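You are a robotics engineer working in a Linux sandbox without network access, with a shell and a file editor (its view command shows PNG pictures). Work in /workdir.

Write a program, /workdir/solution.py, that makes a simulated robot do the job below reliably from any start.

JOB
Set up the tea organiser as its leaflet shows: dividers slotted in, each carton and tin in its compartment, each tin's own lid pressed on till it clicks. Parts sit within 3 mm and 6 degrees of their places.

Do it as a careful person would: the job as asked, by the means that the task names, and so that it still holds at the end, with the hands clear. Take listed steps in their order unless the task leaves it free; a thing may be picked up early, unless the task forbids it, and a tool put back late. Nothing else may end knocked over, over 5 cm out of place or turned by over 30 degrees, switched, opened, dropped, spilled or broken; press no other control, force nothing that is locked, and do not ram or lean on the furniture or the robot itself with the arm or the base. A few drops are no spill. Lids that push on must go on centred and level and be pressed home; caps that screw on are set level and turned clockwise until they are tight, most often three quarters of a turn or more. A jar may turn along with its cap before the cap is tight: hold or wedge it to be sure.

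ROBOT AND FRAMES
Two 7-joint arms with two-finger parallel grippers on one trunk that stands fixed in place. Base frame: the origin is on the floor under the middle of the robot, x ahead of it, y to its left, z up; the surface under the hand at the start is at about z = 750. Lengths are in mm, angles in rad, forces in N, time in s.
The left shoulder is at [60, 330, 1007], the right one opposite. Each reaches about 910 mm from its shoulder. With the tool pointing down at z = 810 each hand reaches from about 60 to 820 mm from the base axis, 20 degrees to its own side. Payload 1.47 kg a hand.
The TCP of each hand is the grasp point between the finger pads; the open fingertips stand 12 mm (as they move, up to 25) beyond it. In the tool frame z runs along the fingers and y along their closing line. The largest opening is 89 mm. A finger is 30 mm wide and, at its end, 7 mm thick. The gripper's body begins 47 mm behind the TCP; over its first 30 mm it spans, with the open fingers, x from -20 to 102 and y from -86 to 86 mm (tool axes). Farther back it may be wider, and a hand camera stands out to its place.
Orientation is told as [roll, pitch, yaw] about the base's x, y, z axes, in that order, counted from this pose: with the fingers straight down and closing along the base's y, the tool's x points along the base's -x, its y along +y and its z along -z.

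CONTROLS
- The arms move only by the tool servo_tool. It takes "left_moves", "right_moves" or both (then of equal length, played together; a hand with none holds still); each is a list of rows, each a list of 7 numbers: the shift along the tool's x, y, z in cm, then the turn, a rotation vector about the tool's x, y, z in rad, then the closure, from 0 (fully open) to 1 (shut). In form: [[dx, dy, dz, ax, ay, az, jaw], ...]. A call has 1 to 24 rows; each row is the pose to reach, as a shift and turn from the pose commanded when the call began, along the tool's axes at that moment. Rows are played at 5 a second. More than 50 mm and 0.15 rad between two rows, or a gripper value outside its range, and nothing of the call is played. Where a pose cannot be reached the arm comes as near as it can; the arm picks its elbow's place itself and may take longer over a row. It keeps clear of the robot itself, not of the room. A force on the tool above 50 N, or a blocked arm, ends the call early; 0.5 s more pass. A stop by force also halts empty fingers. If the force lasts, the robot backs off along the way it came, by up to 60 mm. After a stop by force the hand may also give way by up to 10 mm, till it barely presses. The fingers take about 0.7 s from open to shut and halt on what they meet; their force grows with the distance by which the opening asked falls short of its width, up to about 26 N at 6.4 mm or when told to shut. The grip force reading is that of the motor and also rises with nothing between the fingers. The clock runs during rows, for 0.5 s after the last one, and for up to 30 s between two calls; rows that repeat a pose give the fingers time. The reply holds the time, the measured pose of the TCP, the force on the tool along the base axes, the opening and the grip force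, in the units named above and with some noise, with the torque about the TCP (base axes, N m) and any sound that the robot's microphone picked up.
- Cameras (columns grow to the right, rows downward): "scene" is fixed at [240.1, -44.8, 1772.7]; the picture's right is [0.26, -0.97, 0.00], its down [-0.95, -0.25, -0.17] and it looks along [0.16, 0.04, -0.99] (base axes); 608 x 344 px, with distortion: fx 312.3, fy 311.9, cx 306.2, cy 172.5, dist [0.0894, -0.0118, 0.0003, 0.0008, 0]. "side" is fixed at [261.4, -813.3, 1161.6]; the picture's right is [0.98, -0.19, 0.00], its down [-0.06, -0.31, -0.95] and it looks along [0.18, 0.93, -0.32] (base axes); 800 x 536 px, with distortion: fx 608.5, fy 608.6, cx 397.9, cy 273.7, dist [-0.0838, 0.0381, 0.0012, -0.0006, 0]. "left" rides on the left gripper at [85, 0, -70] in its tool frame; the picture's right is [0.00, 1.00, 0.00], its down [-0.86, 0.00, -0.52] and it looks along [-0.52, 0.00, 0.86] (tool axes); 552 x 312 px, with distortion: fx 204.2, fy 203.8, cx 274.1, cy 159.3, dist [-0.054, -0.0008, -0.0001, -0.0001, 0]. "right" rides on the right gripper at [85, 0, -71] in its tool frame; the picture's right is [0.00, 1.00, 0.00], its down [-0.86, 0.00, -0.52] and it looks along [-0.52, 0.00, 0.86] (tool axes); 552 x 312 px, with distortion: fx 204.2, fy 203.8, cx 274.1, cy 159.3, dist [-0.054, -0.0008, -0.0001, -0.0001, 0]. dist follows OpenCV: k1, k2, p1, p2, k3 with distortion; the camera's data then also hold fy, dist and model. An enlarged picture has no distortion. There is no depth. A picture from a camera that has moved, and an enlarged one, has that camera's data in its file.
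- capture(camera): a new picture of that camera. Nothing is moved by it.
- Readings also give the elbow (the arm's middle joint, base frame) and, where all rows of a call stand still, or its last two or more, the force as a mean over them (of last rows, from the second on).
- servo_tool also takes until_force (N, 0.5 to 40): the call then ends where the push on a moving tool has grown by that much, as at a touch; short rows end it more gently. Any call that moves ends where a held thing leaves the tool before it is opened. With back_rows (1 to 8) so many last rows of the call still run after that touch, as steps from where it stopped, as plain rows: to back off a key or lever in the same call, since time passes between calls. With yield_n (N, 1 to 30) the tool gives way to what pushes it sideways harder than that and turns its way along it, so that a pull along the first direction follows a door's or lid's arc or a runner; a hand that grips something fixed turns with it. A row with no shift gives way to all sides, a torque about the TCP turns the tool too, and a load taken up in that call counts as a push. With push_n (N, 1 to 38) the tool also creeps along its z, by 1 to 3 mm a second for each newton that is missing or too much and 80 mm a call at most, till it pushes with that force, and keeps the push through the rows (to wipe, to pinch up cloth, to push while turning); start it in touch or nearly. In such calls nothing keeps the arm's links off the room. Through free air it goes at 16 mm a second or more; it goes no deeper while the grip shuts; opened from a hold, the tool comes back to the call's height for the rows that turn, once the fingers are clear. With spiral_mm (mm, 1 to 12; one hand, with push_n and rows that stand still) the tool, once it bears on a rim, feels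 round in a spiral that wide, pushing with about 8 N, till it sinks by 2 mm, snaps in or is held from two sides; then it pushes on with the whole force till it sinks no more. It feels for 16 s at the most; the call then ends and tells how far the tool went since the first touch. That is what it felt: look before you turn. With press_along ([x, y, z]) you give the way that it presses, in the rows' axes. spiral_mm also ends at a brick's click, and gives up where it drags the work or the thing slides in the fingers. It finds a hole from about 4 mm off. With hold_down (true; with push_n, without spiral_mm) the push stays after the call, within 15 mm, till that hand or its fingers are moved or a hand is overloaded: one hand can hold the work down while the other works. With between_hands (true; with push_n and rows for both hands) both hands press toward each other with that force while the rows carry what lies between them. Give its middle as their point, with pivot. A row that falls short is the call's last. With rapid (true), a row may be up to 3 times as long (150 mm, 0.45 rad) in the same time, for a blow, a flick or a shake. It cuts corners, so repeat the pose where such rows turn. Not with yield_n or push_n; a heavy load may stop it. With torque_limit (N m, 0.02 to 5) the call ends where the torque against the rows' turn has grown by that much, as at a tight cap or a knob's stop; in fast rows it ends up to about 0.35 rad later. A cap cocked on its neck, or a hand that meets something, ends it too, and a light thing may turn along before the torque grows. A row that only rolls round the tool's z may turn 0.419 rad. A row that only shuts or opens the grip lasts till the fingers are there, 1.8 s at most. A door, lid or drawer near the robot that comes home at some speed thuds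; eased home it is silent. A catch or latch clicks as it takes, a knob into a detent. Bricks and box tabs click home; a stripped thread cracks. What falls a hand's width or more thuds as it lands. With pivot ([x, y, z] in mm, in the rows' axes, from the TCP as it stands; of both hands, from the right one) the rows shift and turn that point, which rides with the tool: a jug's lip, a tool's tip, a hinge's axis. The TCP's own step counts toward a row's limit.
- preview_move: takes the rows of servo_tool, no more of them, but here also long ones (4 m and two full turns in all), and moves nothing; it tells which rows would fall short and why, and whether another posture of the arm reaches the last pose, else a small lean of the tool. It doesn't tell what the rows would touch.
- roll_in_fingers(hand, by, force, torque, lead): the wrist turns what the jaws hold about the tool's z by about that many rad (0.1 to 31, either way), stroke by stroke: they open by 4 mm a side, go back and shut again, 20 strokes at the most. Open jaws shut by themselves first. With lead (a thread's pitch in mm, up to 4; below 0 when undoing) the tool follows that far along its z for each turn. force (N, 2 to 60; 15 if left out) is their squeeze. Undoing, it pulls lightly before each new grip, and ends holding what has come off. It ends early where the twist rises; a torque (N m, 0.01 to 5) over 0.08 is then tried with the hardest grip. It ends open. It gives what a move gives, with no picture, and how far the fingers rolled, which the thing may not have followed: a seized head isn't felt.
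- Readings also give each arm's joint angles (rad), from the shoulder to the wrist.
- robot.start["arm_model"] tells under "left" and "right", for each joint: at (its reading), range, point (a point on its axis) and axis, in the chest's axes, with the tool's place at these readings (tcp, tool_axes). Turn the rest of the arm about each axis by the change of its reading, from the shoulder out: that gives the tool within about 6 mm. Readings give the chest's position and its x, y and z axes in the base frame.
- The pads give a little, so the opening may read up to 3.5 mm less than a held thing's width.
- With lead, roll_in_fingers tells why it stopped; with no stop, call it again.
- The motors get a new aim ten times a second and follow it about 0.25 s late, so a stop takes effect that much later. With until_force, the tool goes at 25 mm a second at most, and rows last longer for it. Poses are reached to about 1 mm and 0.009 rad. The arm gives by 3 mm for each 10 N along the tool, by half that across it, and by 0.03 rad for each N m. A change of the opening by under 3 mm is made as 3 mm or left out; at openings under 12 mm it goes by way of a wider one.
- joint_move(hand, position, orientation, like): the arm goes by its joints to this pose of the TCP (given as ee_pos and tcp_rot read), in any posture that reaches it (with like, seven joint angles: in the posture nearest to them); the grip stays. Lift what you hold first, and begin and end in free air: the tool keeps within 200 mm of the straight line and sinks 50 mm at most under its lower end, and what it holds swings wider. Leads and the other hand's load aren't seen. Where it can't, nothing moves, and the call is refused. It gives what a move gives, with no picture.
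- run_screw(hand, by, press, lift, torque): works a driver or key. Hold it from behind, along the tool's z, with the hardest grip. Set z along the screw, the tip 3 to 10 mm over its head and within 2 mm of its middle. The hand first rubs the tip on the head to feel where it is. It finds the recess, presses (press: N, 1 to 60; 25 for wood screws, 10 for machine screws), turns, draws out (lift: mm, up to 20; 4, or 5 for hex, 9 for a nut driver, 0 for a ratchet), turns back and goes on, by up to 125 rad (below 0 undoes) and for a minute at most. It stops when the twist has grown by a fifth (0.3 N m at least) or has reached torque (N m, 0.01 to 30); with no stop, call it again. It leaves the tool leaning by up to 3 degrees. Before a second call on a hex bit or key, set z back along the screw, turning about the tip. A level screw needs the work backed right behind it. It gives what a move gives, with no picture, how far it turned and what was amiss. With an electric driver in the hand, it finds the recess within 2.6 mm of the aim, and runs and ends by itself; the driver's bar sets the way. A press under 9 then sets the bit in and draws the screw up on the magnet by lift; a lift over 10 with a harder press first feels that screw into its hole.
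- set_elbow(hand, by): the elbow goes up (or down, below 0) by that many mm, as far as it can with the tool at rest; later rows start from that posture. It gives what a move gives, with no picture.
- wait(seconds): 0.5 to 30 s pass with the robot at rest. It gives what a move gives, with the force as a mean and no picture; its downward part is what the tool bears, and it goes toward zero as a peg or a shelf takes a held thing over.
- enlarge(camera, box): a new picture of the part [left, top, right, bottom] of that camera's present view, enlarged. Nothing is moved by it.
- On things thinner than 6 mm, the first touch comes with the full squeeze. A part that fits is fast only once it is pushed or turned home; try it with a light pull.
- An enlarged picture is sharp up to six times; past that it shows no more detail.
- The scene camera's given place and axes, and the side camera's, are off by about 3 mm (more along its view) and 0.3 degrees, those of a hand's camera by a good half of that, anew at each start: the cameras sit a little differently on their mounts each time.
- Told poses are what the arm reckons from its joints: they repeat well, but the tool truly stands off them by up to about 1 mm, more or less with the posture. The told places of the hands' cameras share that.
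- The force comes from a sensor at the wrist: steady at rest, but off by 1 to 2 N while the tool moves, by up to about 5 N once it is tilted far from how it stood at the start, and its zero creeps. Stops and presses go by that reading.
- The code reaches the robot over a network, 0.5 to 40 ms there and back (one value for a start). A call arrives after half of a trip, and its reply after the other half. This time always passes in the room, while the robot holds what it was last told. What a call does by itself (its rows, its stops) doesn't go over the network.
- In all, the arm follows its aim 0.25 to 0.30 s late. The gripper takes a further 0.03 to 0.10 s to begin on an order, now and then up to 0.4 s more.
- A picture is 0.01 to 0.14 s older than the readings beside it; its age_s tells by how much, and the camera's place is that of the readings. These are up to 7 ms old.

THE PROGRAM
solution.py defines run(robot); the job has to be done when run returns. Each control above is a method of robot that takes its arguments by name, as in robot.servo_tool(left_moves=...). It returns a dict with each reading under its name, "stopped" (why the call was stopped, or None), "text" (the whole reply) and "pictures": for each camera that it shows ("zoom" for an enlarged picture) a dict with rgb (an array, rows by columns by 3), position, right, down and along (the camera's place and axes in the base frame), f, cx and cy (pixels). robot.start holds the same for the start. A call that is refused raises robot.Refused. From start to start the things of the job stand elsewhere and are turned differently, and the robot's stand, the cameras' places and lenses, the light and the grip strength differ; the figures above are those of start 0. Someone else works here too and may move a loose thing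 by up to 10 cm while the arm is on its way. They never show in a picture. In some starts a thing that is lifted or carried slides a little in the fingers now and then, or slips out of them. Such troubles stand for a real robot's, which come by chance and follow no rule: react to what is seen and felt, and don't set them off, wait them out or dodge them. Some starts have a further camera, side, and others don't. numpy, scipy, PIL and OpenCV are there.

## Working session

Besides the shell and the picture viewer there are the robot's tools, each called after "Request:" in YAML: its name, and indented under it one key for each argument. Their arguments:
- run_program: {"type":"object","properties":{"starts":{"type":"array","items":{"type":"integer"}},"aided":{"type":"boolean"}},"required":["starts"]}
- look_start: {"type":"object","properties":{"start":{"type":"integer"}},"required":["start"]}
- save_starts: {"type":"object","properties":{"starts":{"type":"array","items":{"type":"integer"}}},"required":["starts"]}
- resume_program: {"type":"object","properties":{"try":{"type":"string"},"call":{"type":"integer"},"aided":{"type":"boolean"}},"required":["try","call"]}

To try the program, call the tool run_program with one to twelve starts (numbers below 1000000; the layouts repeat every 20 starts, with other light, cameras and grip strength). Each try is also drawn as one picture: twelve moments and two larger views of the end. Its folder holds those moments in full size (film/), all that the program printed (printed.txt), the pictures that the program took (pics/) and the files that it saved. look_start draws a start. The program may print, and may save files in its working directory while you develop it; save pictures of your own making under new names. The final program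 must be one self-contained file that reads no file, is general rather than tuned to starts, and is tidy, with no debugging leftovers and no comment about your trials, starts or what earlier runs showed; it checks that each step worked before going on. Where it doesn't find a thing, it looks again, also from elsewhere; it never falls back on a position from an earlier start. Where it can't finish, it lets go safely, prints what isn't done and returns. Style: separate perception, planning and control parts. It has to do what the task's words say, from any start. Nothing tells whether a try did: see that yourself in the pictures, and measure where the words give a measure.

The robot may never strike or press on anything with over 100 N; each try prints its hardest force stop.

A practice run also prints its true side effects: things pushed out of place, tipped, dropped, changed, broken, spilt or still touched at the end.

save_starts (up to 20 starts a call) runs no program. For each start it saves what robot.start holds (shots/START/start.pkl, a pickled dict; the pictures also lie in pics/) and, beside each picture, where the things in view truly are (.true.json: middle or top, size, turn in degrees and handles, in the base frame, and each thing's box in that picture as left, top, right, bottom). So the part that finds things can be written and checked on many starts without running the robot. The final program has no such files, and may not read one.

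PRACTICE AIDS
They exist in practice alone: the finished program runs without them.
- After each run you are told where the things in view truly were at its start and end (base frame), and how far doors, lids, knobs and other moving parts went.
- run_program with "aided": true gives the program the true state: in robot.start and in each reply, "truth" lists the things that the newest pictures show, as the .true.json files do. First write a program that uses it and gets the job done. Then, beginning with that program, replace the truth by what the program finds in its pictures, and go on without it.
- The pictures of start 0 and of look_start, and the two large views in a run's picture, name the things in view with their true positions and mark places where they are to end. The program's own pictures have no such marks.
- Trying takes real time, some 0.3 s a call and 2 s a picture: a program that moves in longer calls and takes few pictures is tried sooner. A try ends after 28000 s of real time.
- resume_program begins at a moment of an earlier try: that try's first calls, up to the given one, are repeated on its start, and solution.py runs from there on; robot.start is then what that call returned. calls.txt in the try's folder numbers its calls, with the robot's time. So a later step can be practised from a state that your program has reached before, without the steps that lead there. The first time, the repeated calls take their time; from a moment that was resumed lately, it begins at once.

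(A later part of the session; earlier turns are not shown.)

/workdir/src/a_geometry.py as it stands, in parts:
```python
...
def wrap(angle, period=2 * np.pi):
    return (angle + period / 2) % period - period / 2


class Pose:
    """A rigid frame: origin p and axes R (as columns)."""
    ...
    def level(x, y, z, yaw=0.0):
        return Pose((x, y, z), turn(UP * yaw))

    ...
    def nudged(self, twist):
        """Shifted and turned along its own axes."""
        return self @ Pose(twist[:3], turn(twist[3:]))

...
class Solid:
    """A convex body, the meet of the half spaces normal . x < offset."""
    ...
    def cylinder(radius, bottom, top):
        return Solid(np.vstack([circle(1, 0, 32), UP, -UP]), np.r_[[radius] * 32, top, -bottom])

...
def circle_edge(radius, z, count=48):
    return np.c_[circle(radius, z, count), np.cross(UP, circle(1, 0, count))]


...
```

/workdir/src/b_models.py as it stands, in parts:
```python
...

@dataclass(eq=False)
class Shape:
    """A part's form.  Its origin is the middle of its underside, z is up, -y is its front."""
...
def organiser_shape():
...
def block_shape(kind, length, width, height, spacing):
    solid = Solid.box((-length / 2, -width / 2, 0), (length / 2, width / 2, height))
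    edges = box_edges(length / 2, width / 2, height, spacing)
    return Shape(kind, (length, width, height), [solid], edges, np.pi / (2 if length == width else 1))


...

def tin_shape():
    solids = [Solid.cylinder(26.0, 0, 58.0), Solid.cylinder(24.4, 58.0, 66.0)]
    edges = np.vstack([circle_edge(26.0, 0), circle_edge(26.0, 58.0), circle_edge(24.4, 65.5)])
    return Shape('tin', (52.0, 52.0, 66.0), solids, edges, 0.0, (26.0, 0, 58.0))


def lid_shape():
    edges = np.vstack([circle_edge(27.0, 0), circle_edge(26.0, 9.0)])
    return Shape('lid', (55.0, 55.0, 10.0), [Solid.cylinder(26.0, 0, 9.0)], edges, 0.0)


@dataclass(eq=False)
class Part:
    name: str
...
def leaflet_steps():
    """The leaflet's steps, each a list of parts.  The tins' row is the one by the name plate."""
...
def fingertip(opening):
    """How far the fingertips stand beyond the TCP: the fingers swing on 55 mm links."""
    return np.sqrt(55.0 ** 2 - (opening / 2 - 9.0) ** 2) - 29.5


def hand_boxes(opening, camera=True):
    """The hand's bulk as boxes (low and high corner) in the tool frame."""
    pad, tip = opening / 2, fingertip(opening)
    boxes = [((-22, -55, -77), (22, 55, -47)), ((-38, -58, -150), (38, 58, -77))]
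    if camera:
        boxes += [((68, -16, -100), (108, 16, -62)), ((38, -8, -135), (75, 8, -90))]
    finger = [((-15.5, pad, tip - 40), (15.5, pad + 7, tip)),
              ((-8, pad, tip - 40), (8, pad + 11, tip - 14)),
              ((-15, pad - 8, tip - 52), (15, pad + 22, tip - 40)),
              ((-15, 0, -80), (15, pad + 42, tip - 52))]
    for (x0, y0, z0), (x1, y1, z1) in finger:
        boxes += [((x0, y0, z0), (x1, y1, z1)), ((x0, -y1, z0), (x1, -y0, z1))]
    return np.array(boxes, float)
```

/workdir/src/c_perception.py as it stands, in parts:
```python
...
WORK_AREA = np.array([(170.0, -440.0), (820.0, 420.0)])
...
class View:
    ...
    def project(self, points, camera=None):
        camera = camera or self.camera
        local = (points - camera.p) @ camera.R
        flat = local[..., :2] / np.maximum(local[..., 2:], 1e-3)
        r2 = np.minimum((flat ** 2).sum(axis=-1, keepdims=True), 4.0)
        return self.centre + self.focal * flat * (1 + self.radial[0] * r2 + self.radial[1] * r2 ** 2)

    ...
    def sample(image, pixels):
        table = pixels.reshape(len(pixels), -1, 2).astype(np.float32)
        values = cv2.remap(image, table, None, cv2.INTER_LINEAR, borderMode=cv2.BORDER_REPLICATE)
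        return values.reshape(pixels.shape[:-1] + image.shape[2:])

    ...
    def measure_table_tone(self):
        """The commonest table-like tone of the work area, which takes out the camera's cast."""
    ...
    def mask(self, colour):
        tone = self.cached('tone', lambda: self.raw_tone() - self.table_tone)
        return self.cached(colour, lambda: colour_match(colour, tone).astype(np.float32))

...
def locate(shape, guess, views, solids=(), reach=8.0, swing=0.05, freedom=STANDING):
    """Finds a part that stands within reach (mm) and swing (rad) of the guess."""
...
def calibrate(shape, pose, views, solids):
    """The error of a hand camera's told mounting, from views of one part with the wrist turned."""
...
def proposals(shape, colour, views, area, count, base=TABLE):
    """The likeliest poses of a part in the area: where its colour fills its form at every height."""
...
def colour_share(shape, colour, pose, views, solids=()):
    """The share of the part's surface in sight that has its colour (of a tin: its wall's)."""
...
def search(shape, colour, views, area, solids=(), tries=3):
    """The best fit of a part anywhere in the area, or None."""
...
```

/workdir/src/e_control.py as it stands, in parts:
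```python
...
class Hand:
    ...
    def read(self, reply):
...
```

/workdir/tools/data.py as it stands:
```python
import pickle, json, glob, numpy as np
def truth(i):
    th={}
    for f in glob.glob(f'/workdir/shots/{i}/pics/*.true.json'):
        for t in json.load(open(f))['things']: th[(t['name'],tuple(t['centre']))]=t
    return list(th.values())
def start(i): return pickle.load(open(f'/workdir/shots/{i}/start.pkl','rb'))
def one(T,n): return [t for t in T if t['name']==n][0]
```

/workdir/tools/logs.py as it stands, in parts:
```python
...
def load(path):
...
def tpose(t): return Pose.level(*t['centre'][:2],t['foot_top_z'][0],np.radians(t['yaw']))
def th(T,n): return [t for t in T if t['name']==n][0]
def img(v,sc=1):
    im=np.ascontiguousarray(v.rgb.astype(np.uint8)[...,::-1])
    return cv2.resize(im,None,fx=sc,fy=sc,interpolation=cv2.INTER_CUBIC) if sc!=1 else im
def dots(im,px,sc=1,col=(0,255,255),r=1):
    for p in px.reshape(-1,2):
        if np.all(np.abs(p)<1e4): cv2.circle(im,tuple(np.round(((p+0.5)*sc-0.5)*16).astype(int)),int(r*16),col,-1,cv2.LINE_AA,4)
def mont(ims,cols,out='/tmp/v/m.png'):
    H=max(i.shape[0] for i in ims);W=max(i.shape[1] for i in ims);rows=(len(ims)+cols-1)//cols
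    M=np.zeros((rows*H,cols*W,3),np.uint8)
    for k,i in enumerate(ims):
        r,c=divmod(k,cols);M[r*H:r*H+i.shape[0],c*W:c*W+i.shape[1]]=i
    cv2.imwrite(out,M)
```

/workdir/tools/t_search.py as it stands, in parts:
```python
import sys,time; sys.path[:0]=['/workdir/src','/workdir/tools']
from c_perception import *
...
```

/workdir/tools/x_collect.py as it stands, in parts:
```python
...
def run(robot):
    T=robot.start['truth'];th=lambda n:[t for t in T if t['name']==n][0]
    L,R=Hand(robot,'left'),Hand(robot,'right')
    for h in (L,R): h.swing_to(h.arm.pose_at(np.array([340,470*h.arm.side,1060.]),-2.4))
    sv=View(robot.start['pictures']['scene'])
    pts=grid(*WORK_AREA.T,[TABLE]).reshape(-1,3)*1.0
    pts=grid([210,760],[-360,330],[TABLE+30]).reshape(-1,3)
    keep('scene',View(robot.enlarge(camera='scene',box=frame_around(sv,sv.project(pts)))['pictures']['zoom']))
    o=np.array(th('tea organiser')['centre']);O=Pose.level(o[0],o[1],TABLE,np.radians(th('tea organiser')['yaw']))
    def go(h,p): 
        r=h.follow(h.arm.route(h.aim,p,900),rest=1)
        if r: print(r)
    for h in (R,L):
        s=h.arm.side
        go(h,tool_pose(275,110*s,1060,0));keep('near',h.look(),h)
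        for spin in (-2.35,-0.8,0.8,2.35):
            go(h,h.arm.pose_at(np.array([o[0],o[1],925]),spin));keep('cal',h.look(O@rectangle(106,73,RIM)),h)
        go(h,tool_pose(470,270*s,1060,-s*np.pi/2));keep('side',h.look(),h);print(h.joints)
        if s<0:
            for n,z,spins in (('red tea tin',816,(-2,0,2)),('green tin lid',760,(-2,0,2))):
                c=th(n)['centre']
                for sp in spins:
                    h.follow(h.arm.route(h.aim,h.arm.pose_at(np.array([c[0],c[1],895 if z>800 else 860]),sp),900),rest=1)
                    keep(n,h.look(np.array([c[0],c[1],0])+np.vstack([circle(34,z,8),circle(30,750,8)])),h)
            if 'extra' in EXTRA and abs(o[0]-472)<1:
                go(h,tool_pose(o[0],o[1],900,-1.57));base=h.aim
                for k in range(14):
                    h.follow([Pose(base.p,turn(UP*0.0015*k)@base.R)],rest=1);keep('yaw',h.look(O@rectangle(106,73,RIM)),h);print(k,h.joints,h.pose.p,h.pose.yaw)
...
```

View /tmp/v/m.png

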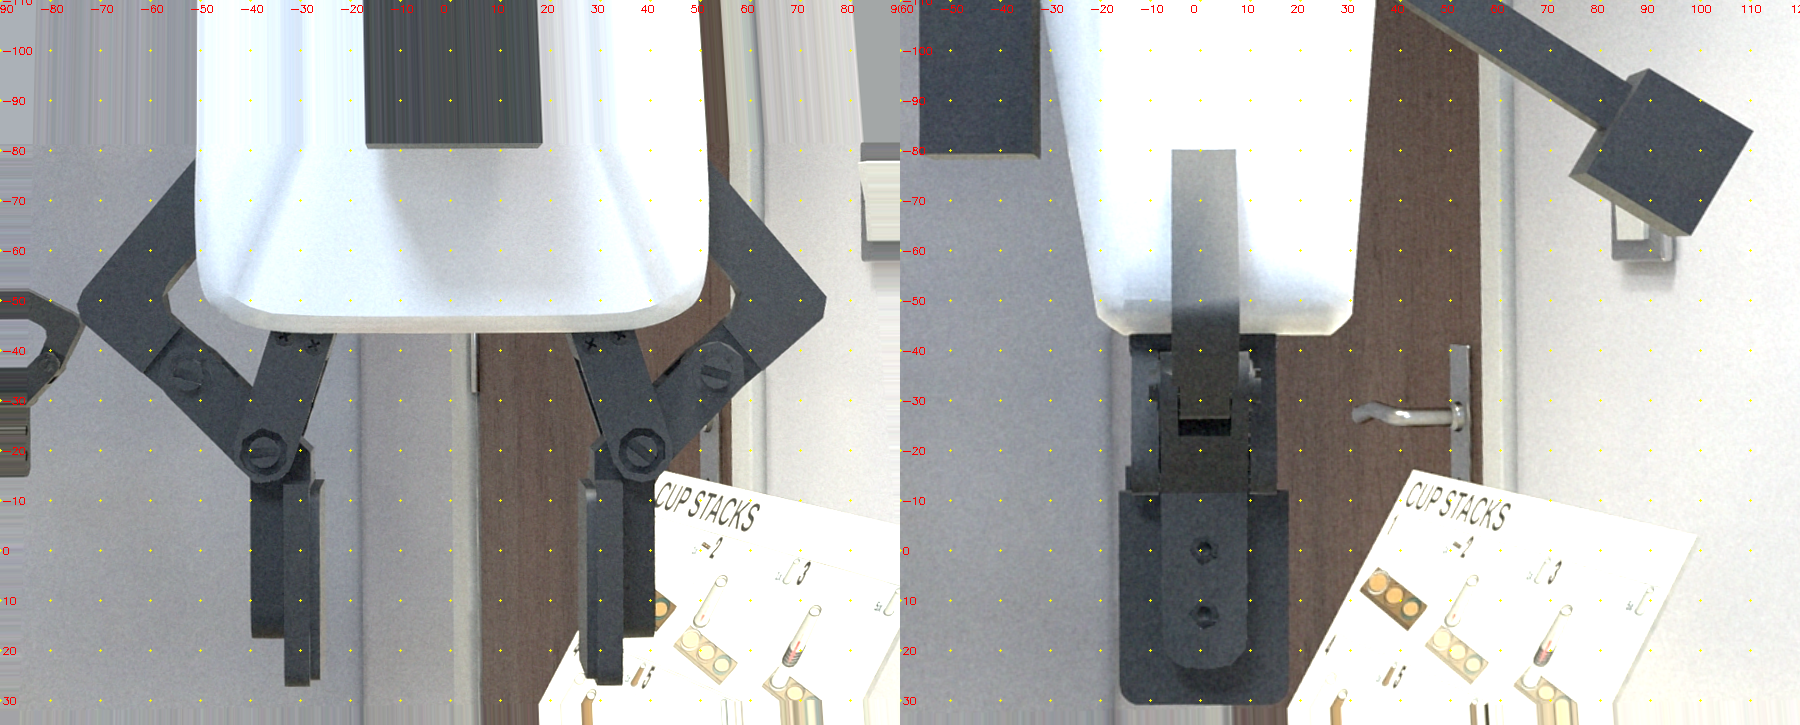

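```bash
cd /workdir && python3 - <<'E'
import sys,time;sys.path.insert(0,'/workdir/tools')
from logs import *
import data
ims=[]
for s in (0,7):
    V,T=load(f'runs/007_start{s}/log.pkl')
    O=tpose(th(T,'tea organiser'))
    c,f=calibrate(organiser_shape(),O,[v for v in V if v.tag=='cal' and v.hand=='right'],[])
    for n,sh,rs,zs in (('red tea tin',tin_shape(),np.arange(20,29,0.05),np.r_[np.arange(-3,3,0.05),np.arange(53,69,0.05)]),('green tin lid',lid_shape(),np.arange(20,29,0.05),np.arange(-3,19,0.05))):
        vs=[v for v in V if v.tag==n]
        for v in vs:v.camera=v.told.nudged(c)
        f=locate(sh,tpose(th(T,n)),vs);print(n,f.pose.p,f.support,[locate(sh,f.pose,[v]).pose.p for v in vs])
        M=np.zeros((len(zs),len(rs)))
        for v in vs:
            g=cv2.GaussianBlur(v.rgb,(0,0),0.8);dy,dx=np.gradient(g,axis=(0,1));m=np.minimum(np.sqrt((dx**2+dy**2).sum(2)),8).astype(np.float32)
            for a in np.arange(0,6.28,0.07):
                P=np.zeros((len(zs),len(rs),3));P[...,0]=f.pose.p[0]+rs*np.cos(a);P[...,1]=f.pose.p[1]+rs*np.sin(a);P[...,2]=750+zs[:,None]
                M+=v.sample(m,v.project(P))
        pk=np.argwhere((M==ndimage.maximum_filter(M,13))&(M>M.max()*0.35))
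        print(sorted([(round(rs[j],2),round(zs[i],2),round(M[i,j]/M.max(),2)) for i,j in pk],key=lambda x:-x[2])[:10].__repr__().replace('np.float64',''))
print('reach')
for i in range(20):
    T=data.truth(i);O=tpose(th(T,'tea organiser'));out=[]
    for st in leaflet_steps()[2:]:
        for p in st:
            n={'carton':p.name,'tin':p.colour+' tea tin','lid':p.colour+' tin lid'}[p.shape.kind]
            try:a=np.array(th(T,n)['centre'][:2])
            except: out.append((n,'?'));continue
            b=(O@p.place).p[:2]
            d=[(int(np.hypot(*(a-[60,330*s]))),int(np.hypot(*(b-[60,330*s])))) for s in (1,-1)]
            if min(max(x) for x in d)>670: out.append((n,d))
    print(i,O.p[:2],out)
E
```

```text
red tea tin [ 396.432 -194.645  750.583] 0.8391089108910891 [array([ 397.129, -194.991,  749.411]), array([ 396.117, -195.156,  750.048]), array([ 396.485, -194.003,  749.377])]
[((23.9), (66.6), (1.0)), ((22.4), (66.6), (0.99)), ((24.85), (65.5), (0.97)), ((25.7), (61.5), (0.95)), ((25.55), (60.65), (0.93)), ((26.05), (59.3), (0.89)), ((23.4), (64.95), (0.89)), ((25.0), (59.05), (0.88)), ((26.15), (62.8), (0.88)), ((23.0), (68.75), (0.88))]
green tin lid [636.141 -85.276 751.453] 0.8944954128440367 [array([635.94 , -85.142, 751.636]), array([636.391, -85.523, 751.753]), array([636.009, -85.381, 752.245])]
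[((26.25), (10.2), (1.0)), ((25.05), (12.35), (0.88)), ((28.2), (6.1), (0.8)), ((27.05), (2.15), (0.73)), ((26.85), (1.05), (0.72)), ((25.85), (-2.7), (0.62)), ((21.1), (18.75), (0.46)), ((27.25), (13.8), (0.44)), ((28.95), (0.6), (0.41)), ((26.3), (16.9), (0.41))]
red tea tin [ 458.515 -198.519  751.243] 0.837037037037037 [array([ 459.219, -198.935,  749.252]), array([ 457.795, -198.702,  750.287]), array([ 458.574, -197.644,  749.835])]
[((24.85), (66.0), (1.0)), ((23.85), (67.15), (0.98)), ((22.25), (67.1), (0.97)), ((25.65), (61.65), (0.93)), ((26.05), (60.0), (0.88)), ((23.95), (63.4), (0.86)), ((24.15), (63.9), (0.86)), ((23.25), (65.3), (0.85)), ((26.1), (63.25), (0.84)), ((22.85), (68.95), (0.83))]
green tin lid [705.795 -81.67  751.717] 0.9908256880733946 [array([705.72 , -81.535, 751.946]), array([705.991, -81.748, 751.95 ]), array([705.635, -81.699, 751.923])]
[((26.25), (10.5), (1.0)), ((24.8), (12.1), (0.93)), ((27.25), (7.75), (0.8)), ((26.9), (8.4), (0.8)), ((28.1), (6.4), (0.76)), ((26.95), (2.1), (0.66)), ((27.5), (14.7), (0.39)), ((26.3), (16.55), (0.37)), ((26.7), (17.75), (0.36)), ((28.1), (16.4), (0.35))]
reach
0 [472. -23.] [('blue tin lid', [(677, 554), (674, 445)])]
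1 [541.  -5.] [('red tin lid', [(739, 524), (693, 595)]), ('blue tin lid', [(686, 599), (729, 517)])]
2 [526.  31.] [('red tin lid', [(734, 497), (696, 614)])]
3 [451.   6.] []
4 [503. -50.] []
5 [438.   8.] []
6 [518. -39.] []
7 [536. -36.] [('green tin lid', [(766, 572), (691, 534)]), ('blue tin lid', [(703, 608), (699, 493)])]
8 [448.  51.] []
9 [453. -50.] []
10 [503.  50.] []
11 [565.  52.] [('red tin lid', [(736, 517), (735, 649)])]
12 [439. -66.] []
13 [448.  -8.] []
14 [553.  50.] []
15 [445.  10.] []
16 [455. -57.] []
17 [502. -65.] []
18 [482. -43.] []
19 [566. -97.] [('red tin lid', [(723, 596), (711, 560)])]
```

```bash
cd /workdir && python3 - <<'E'
import re
s=open('src/b_models.py').read()
a=s.index('def tin_shape');b=s.index('@dataclass(eq=False)\nclass Part')
s=s[:a]+'''def tin_shape():
    solids = [Solid.cylinder(26.0, 0, 58.5), Solid.cylinder(24.8, 58.5, 65.0)]
    rings = ((26.0, 0), (26.0, 58.5), (24.85, 64.9), (23.9, 66.0), (22.3, 66.0))
    edges = np.vstack([circle_edge(*ring) for ring in rings])
    return Shape('tin', (52.0, 52.0, 66.0), solids, edges, 0.0, (26.0, 0, 58.5))


def lid_shape():
    edges = np.vstack([circle_edge(*ring) for ring in ((27.0, 0.3), (26.25, 9.4), (24.9, 11.2))])
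    return Shape('lid', (54.0, 54.0, 11.0), [Solid.cylinder(26.2, 0, 9.6)], edges, 0.0)


'''+s[b:]
a=s.index('def hand_boxes')
s=s[:a]+'''def hand_boxes(opening, camera=True):
    """The hand's bulk as boxes (low and high corner) in the tool frame."""
    pad, tip = opening / 2, fingertip(opening)
    boxes = [((-21, -52, -83), (28, 52, -47)), ((-56, -52, -200), (38, 52, -82))]
    if camera:
        boxes += [((73, -16, -100), (111, 16, -65)), ((38, -8, -135), (75, 8, -85))]
    finger = [((-15.7, pad, tip - 40), (15.7, pad + 7, tip)),
              ((-8, pad, tip - 40), (8, pad + 13.5, tip - 9.5)),
              ((-14, pad - 4, -50), (14, pad + 17.5, tip - 39))]
    finger += [((-8, 0, -82), (8, pad + 25.5 + 8 * k, tip - 44 - 7.5 * k)) for k in range(4)]
    for (x0, y0, z0), (x1, y1, z1) in finger:
        boxes += [((x0, y0, z0), (x1, y1, z1)), ((x0, -y1, z0), (x1, -y0, z1))]
    return np.array(boxes, float)
'''
open('src/b_models.py','w').write(s)
E
python3 - <<'E'
import sys,time;sys.path.insert(0,'/workdir/tools')
from logs import *
ims=[]
for s in (0,7):
    V,T=load(f'runs/007_start{s}/log.pkl')
    O=tpose(th(T,'tea organiser'))
    c,f=calibrate(organiser_shape(),O,[v for v in V if v.tag=='cal' and v.hand=='right'],[])
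    for n,sh in (('red tea tin',tin_shape()),('green tin lid',lid_shape())):
        vs=[v for v in V if v.tag==n]
        for v in vs:v.camera=v.told.nudged(c)
        f=locate(sh,tpose(th(T,n)),vs);print(n,f.pose.p,f.support,[locate(sh,f.pose,[v]).pose.p for v in vs])
        if 'tea' in n:
            P=Pose.level(*f.pose.p,np.radians(th(T,n)['yaw']))
            a=np.radians(np.arange(-180,180,0.5));z=np.arange(66,0,-0.25)
            pts=np.stack(np.broadcast_arrays(26*np.sin(a)[None],-26*np.cos(a)[None],z[:,None]),-1)
            for v in vs: ims.append(v.sample(v.rgb,v.project(P@pts)).astype(np.uint8)[...,::-1].copy())
    # survey search
    sv=[v for v in V if v.tag in('scene','near','side')]
    for v in sv: v.table_tone=v.measure_table_tone()
    items=[('tea organiser',organiser_shape(),'walnut'),('stand',block_shape('stand',160,96,15,5),'black')]
    for st in leaflet_steps()[2:]:
        for p in st: items.append(({'carton':p.name,'tin':p.colour+' tea tin','lid':p.colour+' tin lid'}[p.shape.kind],p.shape,p.colour))
    for n,sh,col in items:
        t=time.time();f=search(sh,col,sv,WORK_AREA);tt=tpose(th(T,'short divider' if n=='stand' else n))
        print(' ',n,None if f is None else ((f.pose.p-tt.p).round(1),round(np.degrees(wrap(f.pose.yaw-tt.yaw,sh.symmetry or 1e-9)),1),round(f.support,2)),round(time.time()-t,1))
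for im in ims:
    for k in range(0,720,60): cv2.line(im,(k,250),(k,264),(0,255,255),1)
    for k in range(24,264,40): cv2.line(im,(0,k),(10,k),(0,255,255),1)
mont([ims[i] for i in (0,3,1,4,2,5)],2)
E
```

```text
red tea tin [ 396.427 -194.574  750.64 ] 0.946376811594203 [array([ 396.691, -194.591,  750.538]), array([ 396.42 , -194.889,  750.565]), array([ 396.377, -194.419,  750.639])]
green tin lid [636.063 -85.202 751.003] 0.9554317548746518 [array([636.059, -85.251, 750.71 ]), array([636.282, -85.571, 750.9  ]), array([636.033, -85.087, 751.129])]
  tea organiser (array([-1.2, -0.6, -2.4]), np.float64(0.2), np.float64(0.74)) 3.0
  stand (array([33.2,  0.2, -5.9]), np.float64(-0.3), np.float64(0.7)) 1.0
  sweetener carton (array([-1.8, -0.8, -2.9]), np.float64(-0.3), np.float64(0.82)) 0.7
  sugar carton (array([-1.6, -1.6, -2.5]), np.float64(2.8), np.float64(0.77)) 0.7
  stirrer carton (array([-0.7, -1.4, -2.7]), np.float64(-0.2), np.float64(0.73)) 0.7
  green tea tin (array([-1.9,  0.2,  0.4]), np.float64(-0.0), np.float64(0.69)) 0.3
  red tea tin (array([-1.3, -0.7, -0.9]), np.float64(0.0), np.float64(0.69)) 0.4
  blue tea tin (array([-1.1, -1.6, -1.2]), np.float64(0.0), np.float64(0.74)) 0.4
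  green tin lid (array([-1.2, -1. , -2.4]), np.float64(-0.0), np.float64(0.84)) 0.3
  red tin lid (array([-1.5, -0.3, -2.6]), np.float64(0.0), np.float64(0.72)) 0.3
  blue tin lid (array([-1.9, -0.7, -2.4]), np.float64(-0.0), np.float64(0.8)) 0.2
red tea tin [ 458.536 -198.497  751.142] 0.9666666666666667 [array([ 458.846, -198.71 ,  750.553]), array([ 458.299, -198.69 ,  750.764]), array([ 458.634, -197.98 ,  750.587])]
green tin lid [705.761 -81.661 751.145] 0.9694444444444444 [array([705.993, -81.821, 750.557]), array([705.565, -81.916, 750.481]), array([705.66 , -81.3  , 750.568])]
  tea organiser (array([-3.7, -0.6, -1.8]), np.float64(-0.7), np.float64(0.74)) 2.4
  stand (array([31.1, -1.4, -5.7]), np.float64(-0.7), np.float64(0.67)) 1.0
  sweetener carton (array([-3.5,  0.6, -0.8]), np.float64(-0.6), np.float64(0.64)) 0.8
  sugar carton (array([-2.1,  0.9, -1.7]), np.float64(1.2), np.float64(0.62)) 0.7
  stirrer carton (array([-1.4, -0.3, -2.2]), np.float64(-0.2), np.float64(0.72)) 0.7
  green tea tin (array([326.9,  96.8,   0.3]), np.float64(-0.0), np.float64(0.53)) 0.4
  red tea tin (array([-3.8, -0.8, -1.3]), np.float64(0.0), np.float64(0.7)) 0.3
  blue tea tin (array([-1.7, -0.7, -2.2]), np.float64(0.0), np.float64(0.78)) 0.4
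  green tin lid (array([-3. , -0.5, -2.6]), np.float64(0.0), np.float64(0.77)) 0.3
  red tin lid (array([-3.6,  0.8, -2.2]), np.float64(-0.0), np.float64(0.63)) 0.3
  blue tin lid (array([-2.8, -1. , -3.1]), np.float64(-0.0), np.float64(0.73)) 0.3
```

View /tmp/v/m.png

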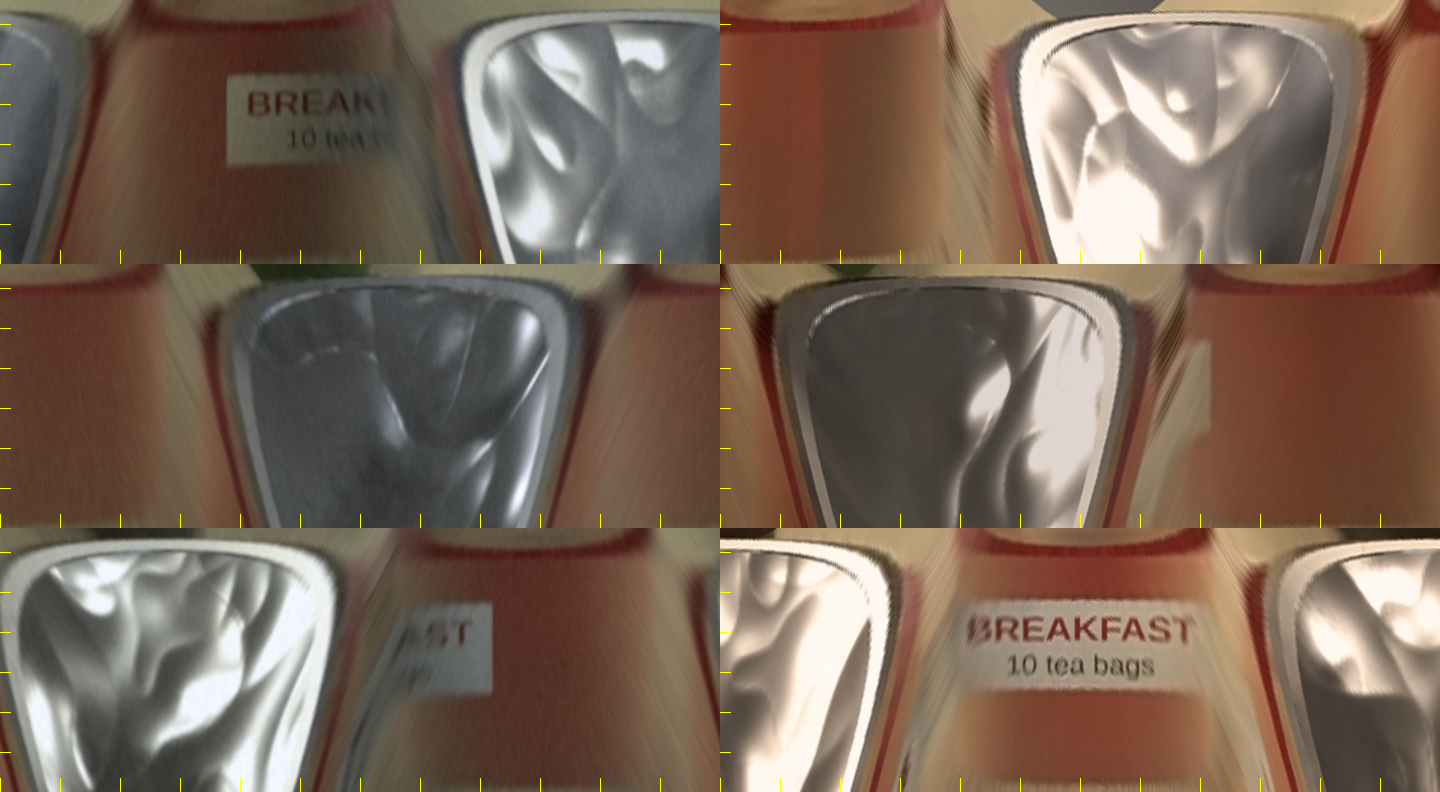

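```bash
cd /workdir && python3 - <<'E'
import sys,time;sys.path.insert(0,'/workdir/tools')
from logs import *
V,T=load(f'runs/007_start7/log.pkl')
sv=[v for v in V if v.tag in('scene','near','side')]
for v in sv: v.table_tone=v.measure_table_tone()
tt=tpose(th(T,'green tea tin'));print(tt.p)
sh=tin_shape()
for g in proposals(sh,'green',sv,WORK_AREA,6):
    f=locate(sh,g,sv,reach=14);print(g.p,f.pose.p,f.support,colour_share(sh,'green',f.pose,sv))
f=locate(sh,tt,sv,reach=14);print(f.pose.p,f.support,colour_share(sh,'green',f.pose,sv))
ims=[img(v) for v in sv];ms=[]
for v,im in zip(sv,ims):
    dots(im,v.project(tt@np.array([[0,0,0],[0,0,66]])))
    m=np.dstack([v.mask('blue'),v.mask('green'),v.mask('red')])*255+v.mask('neutral')[...,None]*90
    ms.append(np.clip(m,0,255).astype(np.uint8))
mont(ims[:3]+ms[:3]+ims[3:]+[ims[0]*0]+ms[3:],3)
E
```

```text
[ 373. -177.  750.]
[703.23 -82.77 750.  ] [699.911 -80.181 750.261] 0.5319148936170213 0.37975482088547174
[ 367.23 -178.77  750.  ] [ 368.773 -177.256  749.406] 0.6457627118644068 0.2312406706850271
[675.23 -86.77 750.  ] [691.561 -82.441 749.626] 0.34312573443008226 0.3070898254815903
[ 387.23 -198.77  750.  ] [ 371.89  -183.577  749.136] 0.411864406779661 0.19331682414454204
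[ 367.23 -150.77  750.  ] [ 369.811 -165.162  750.805] 0.46147332768839966 0.17051679061746206
[ 368.421 -177.471  749.164] 0.6516949152542373 0.22679416419370993
```

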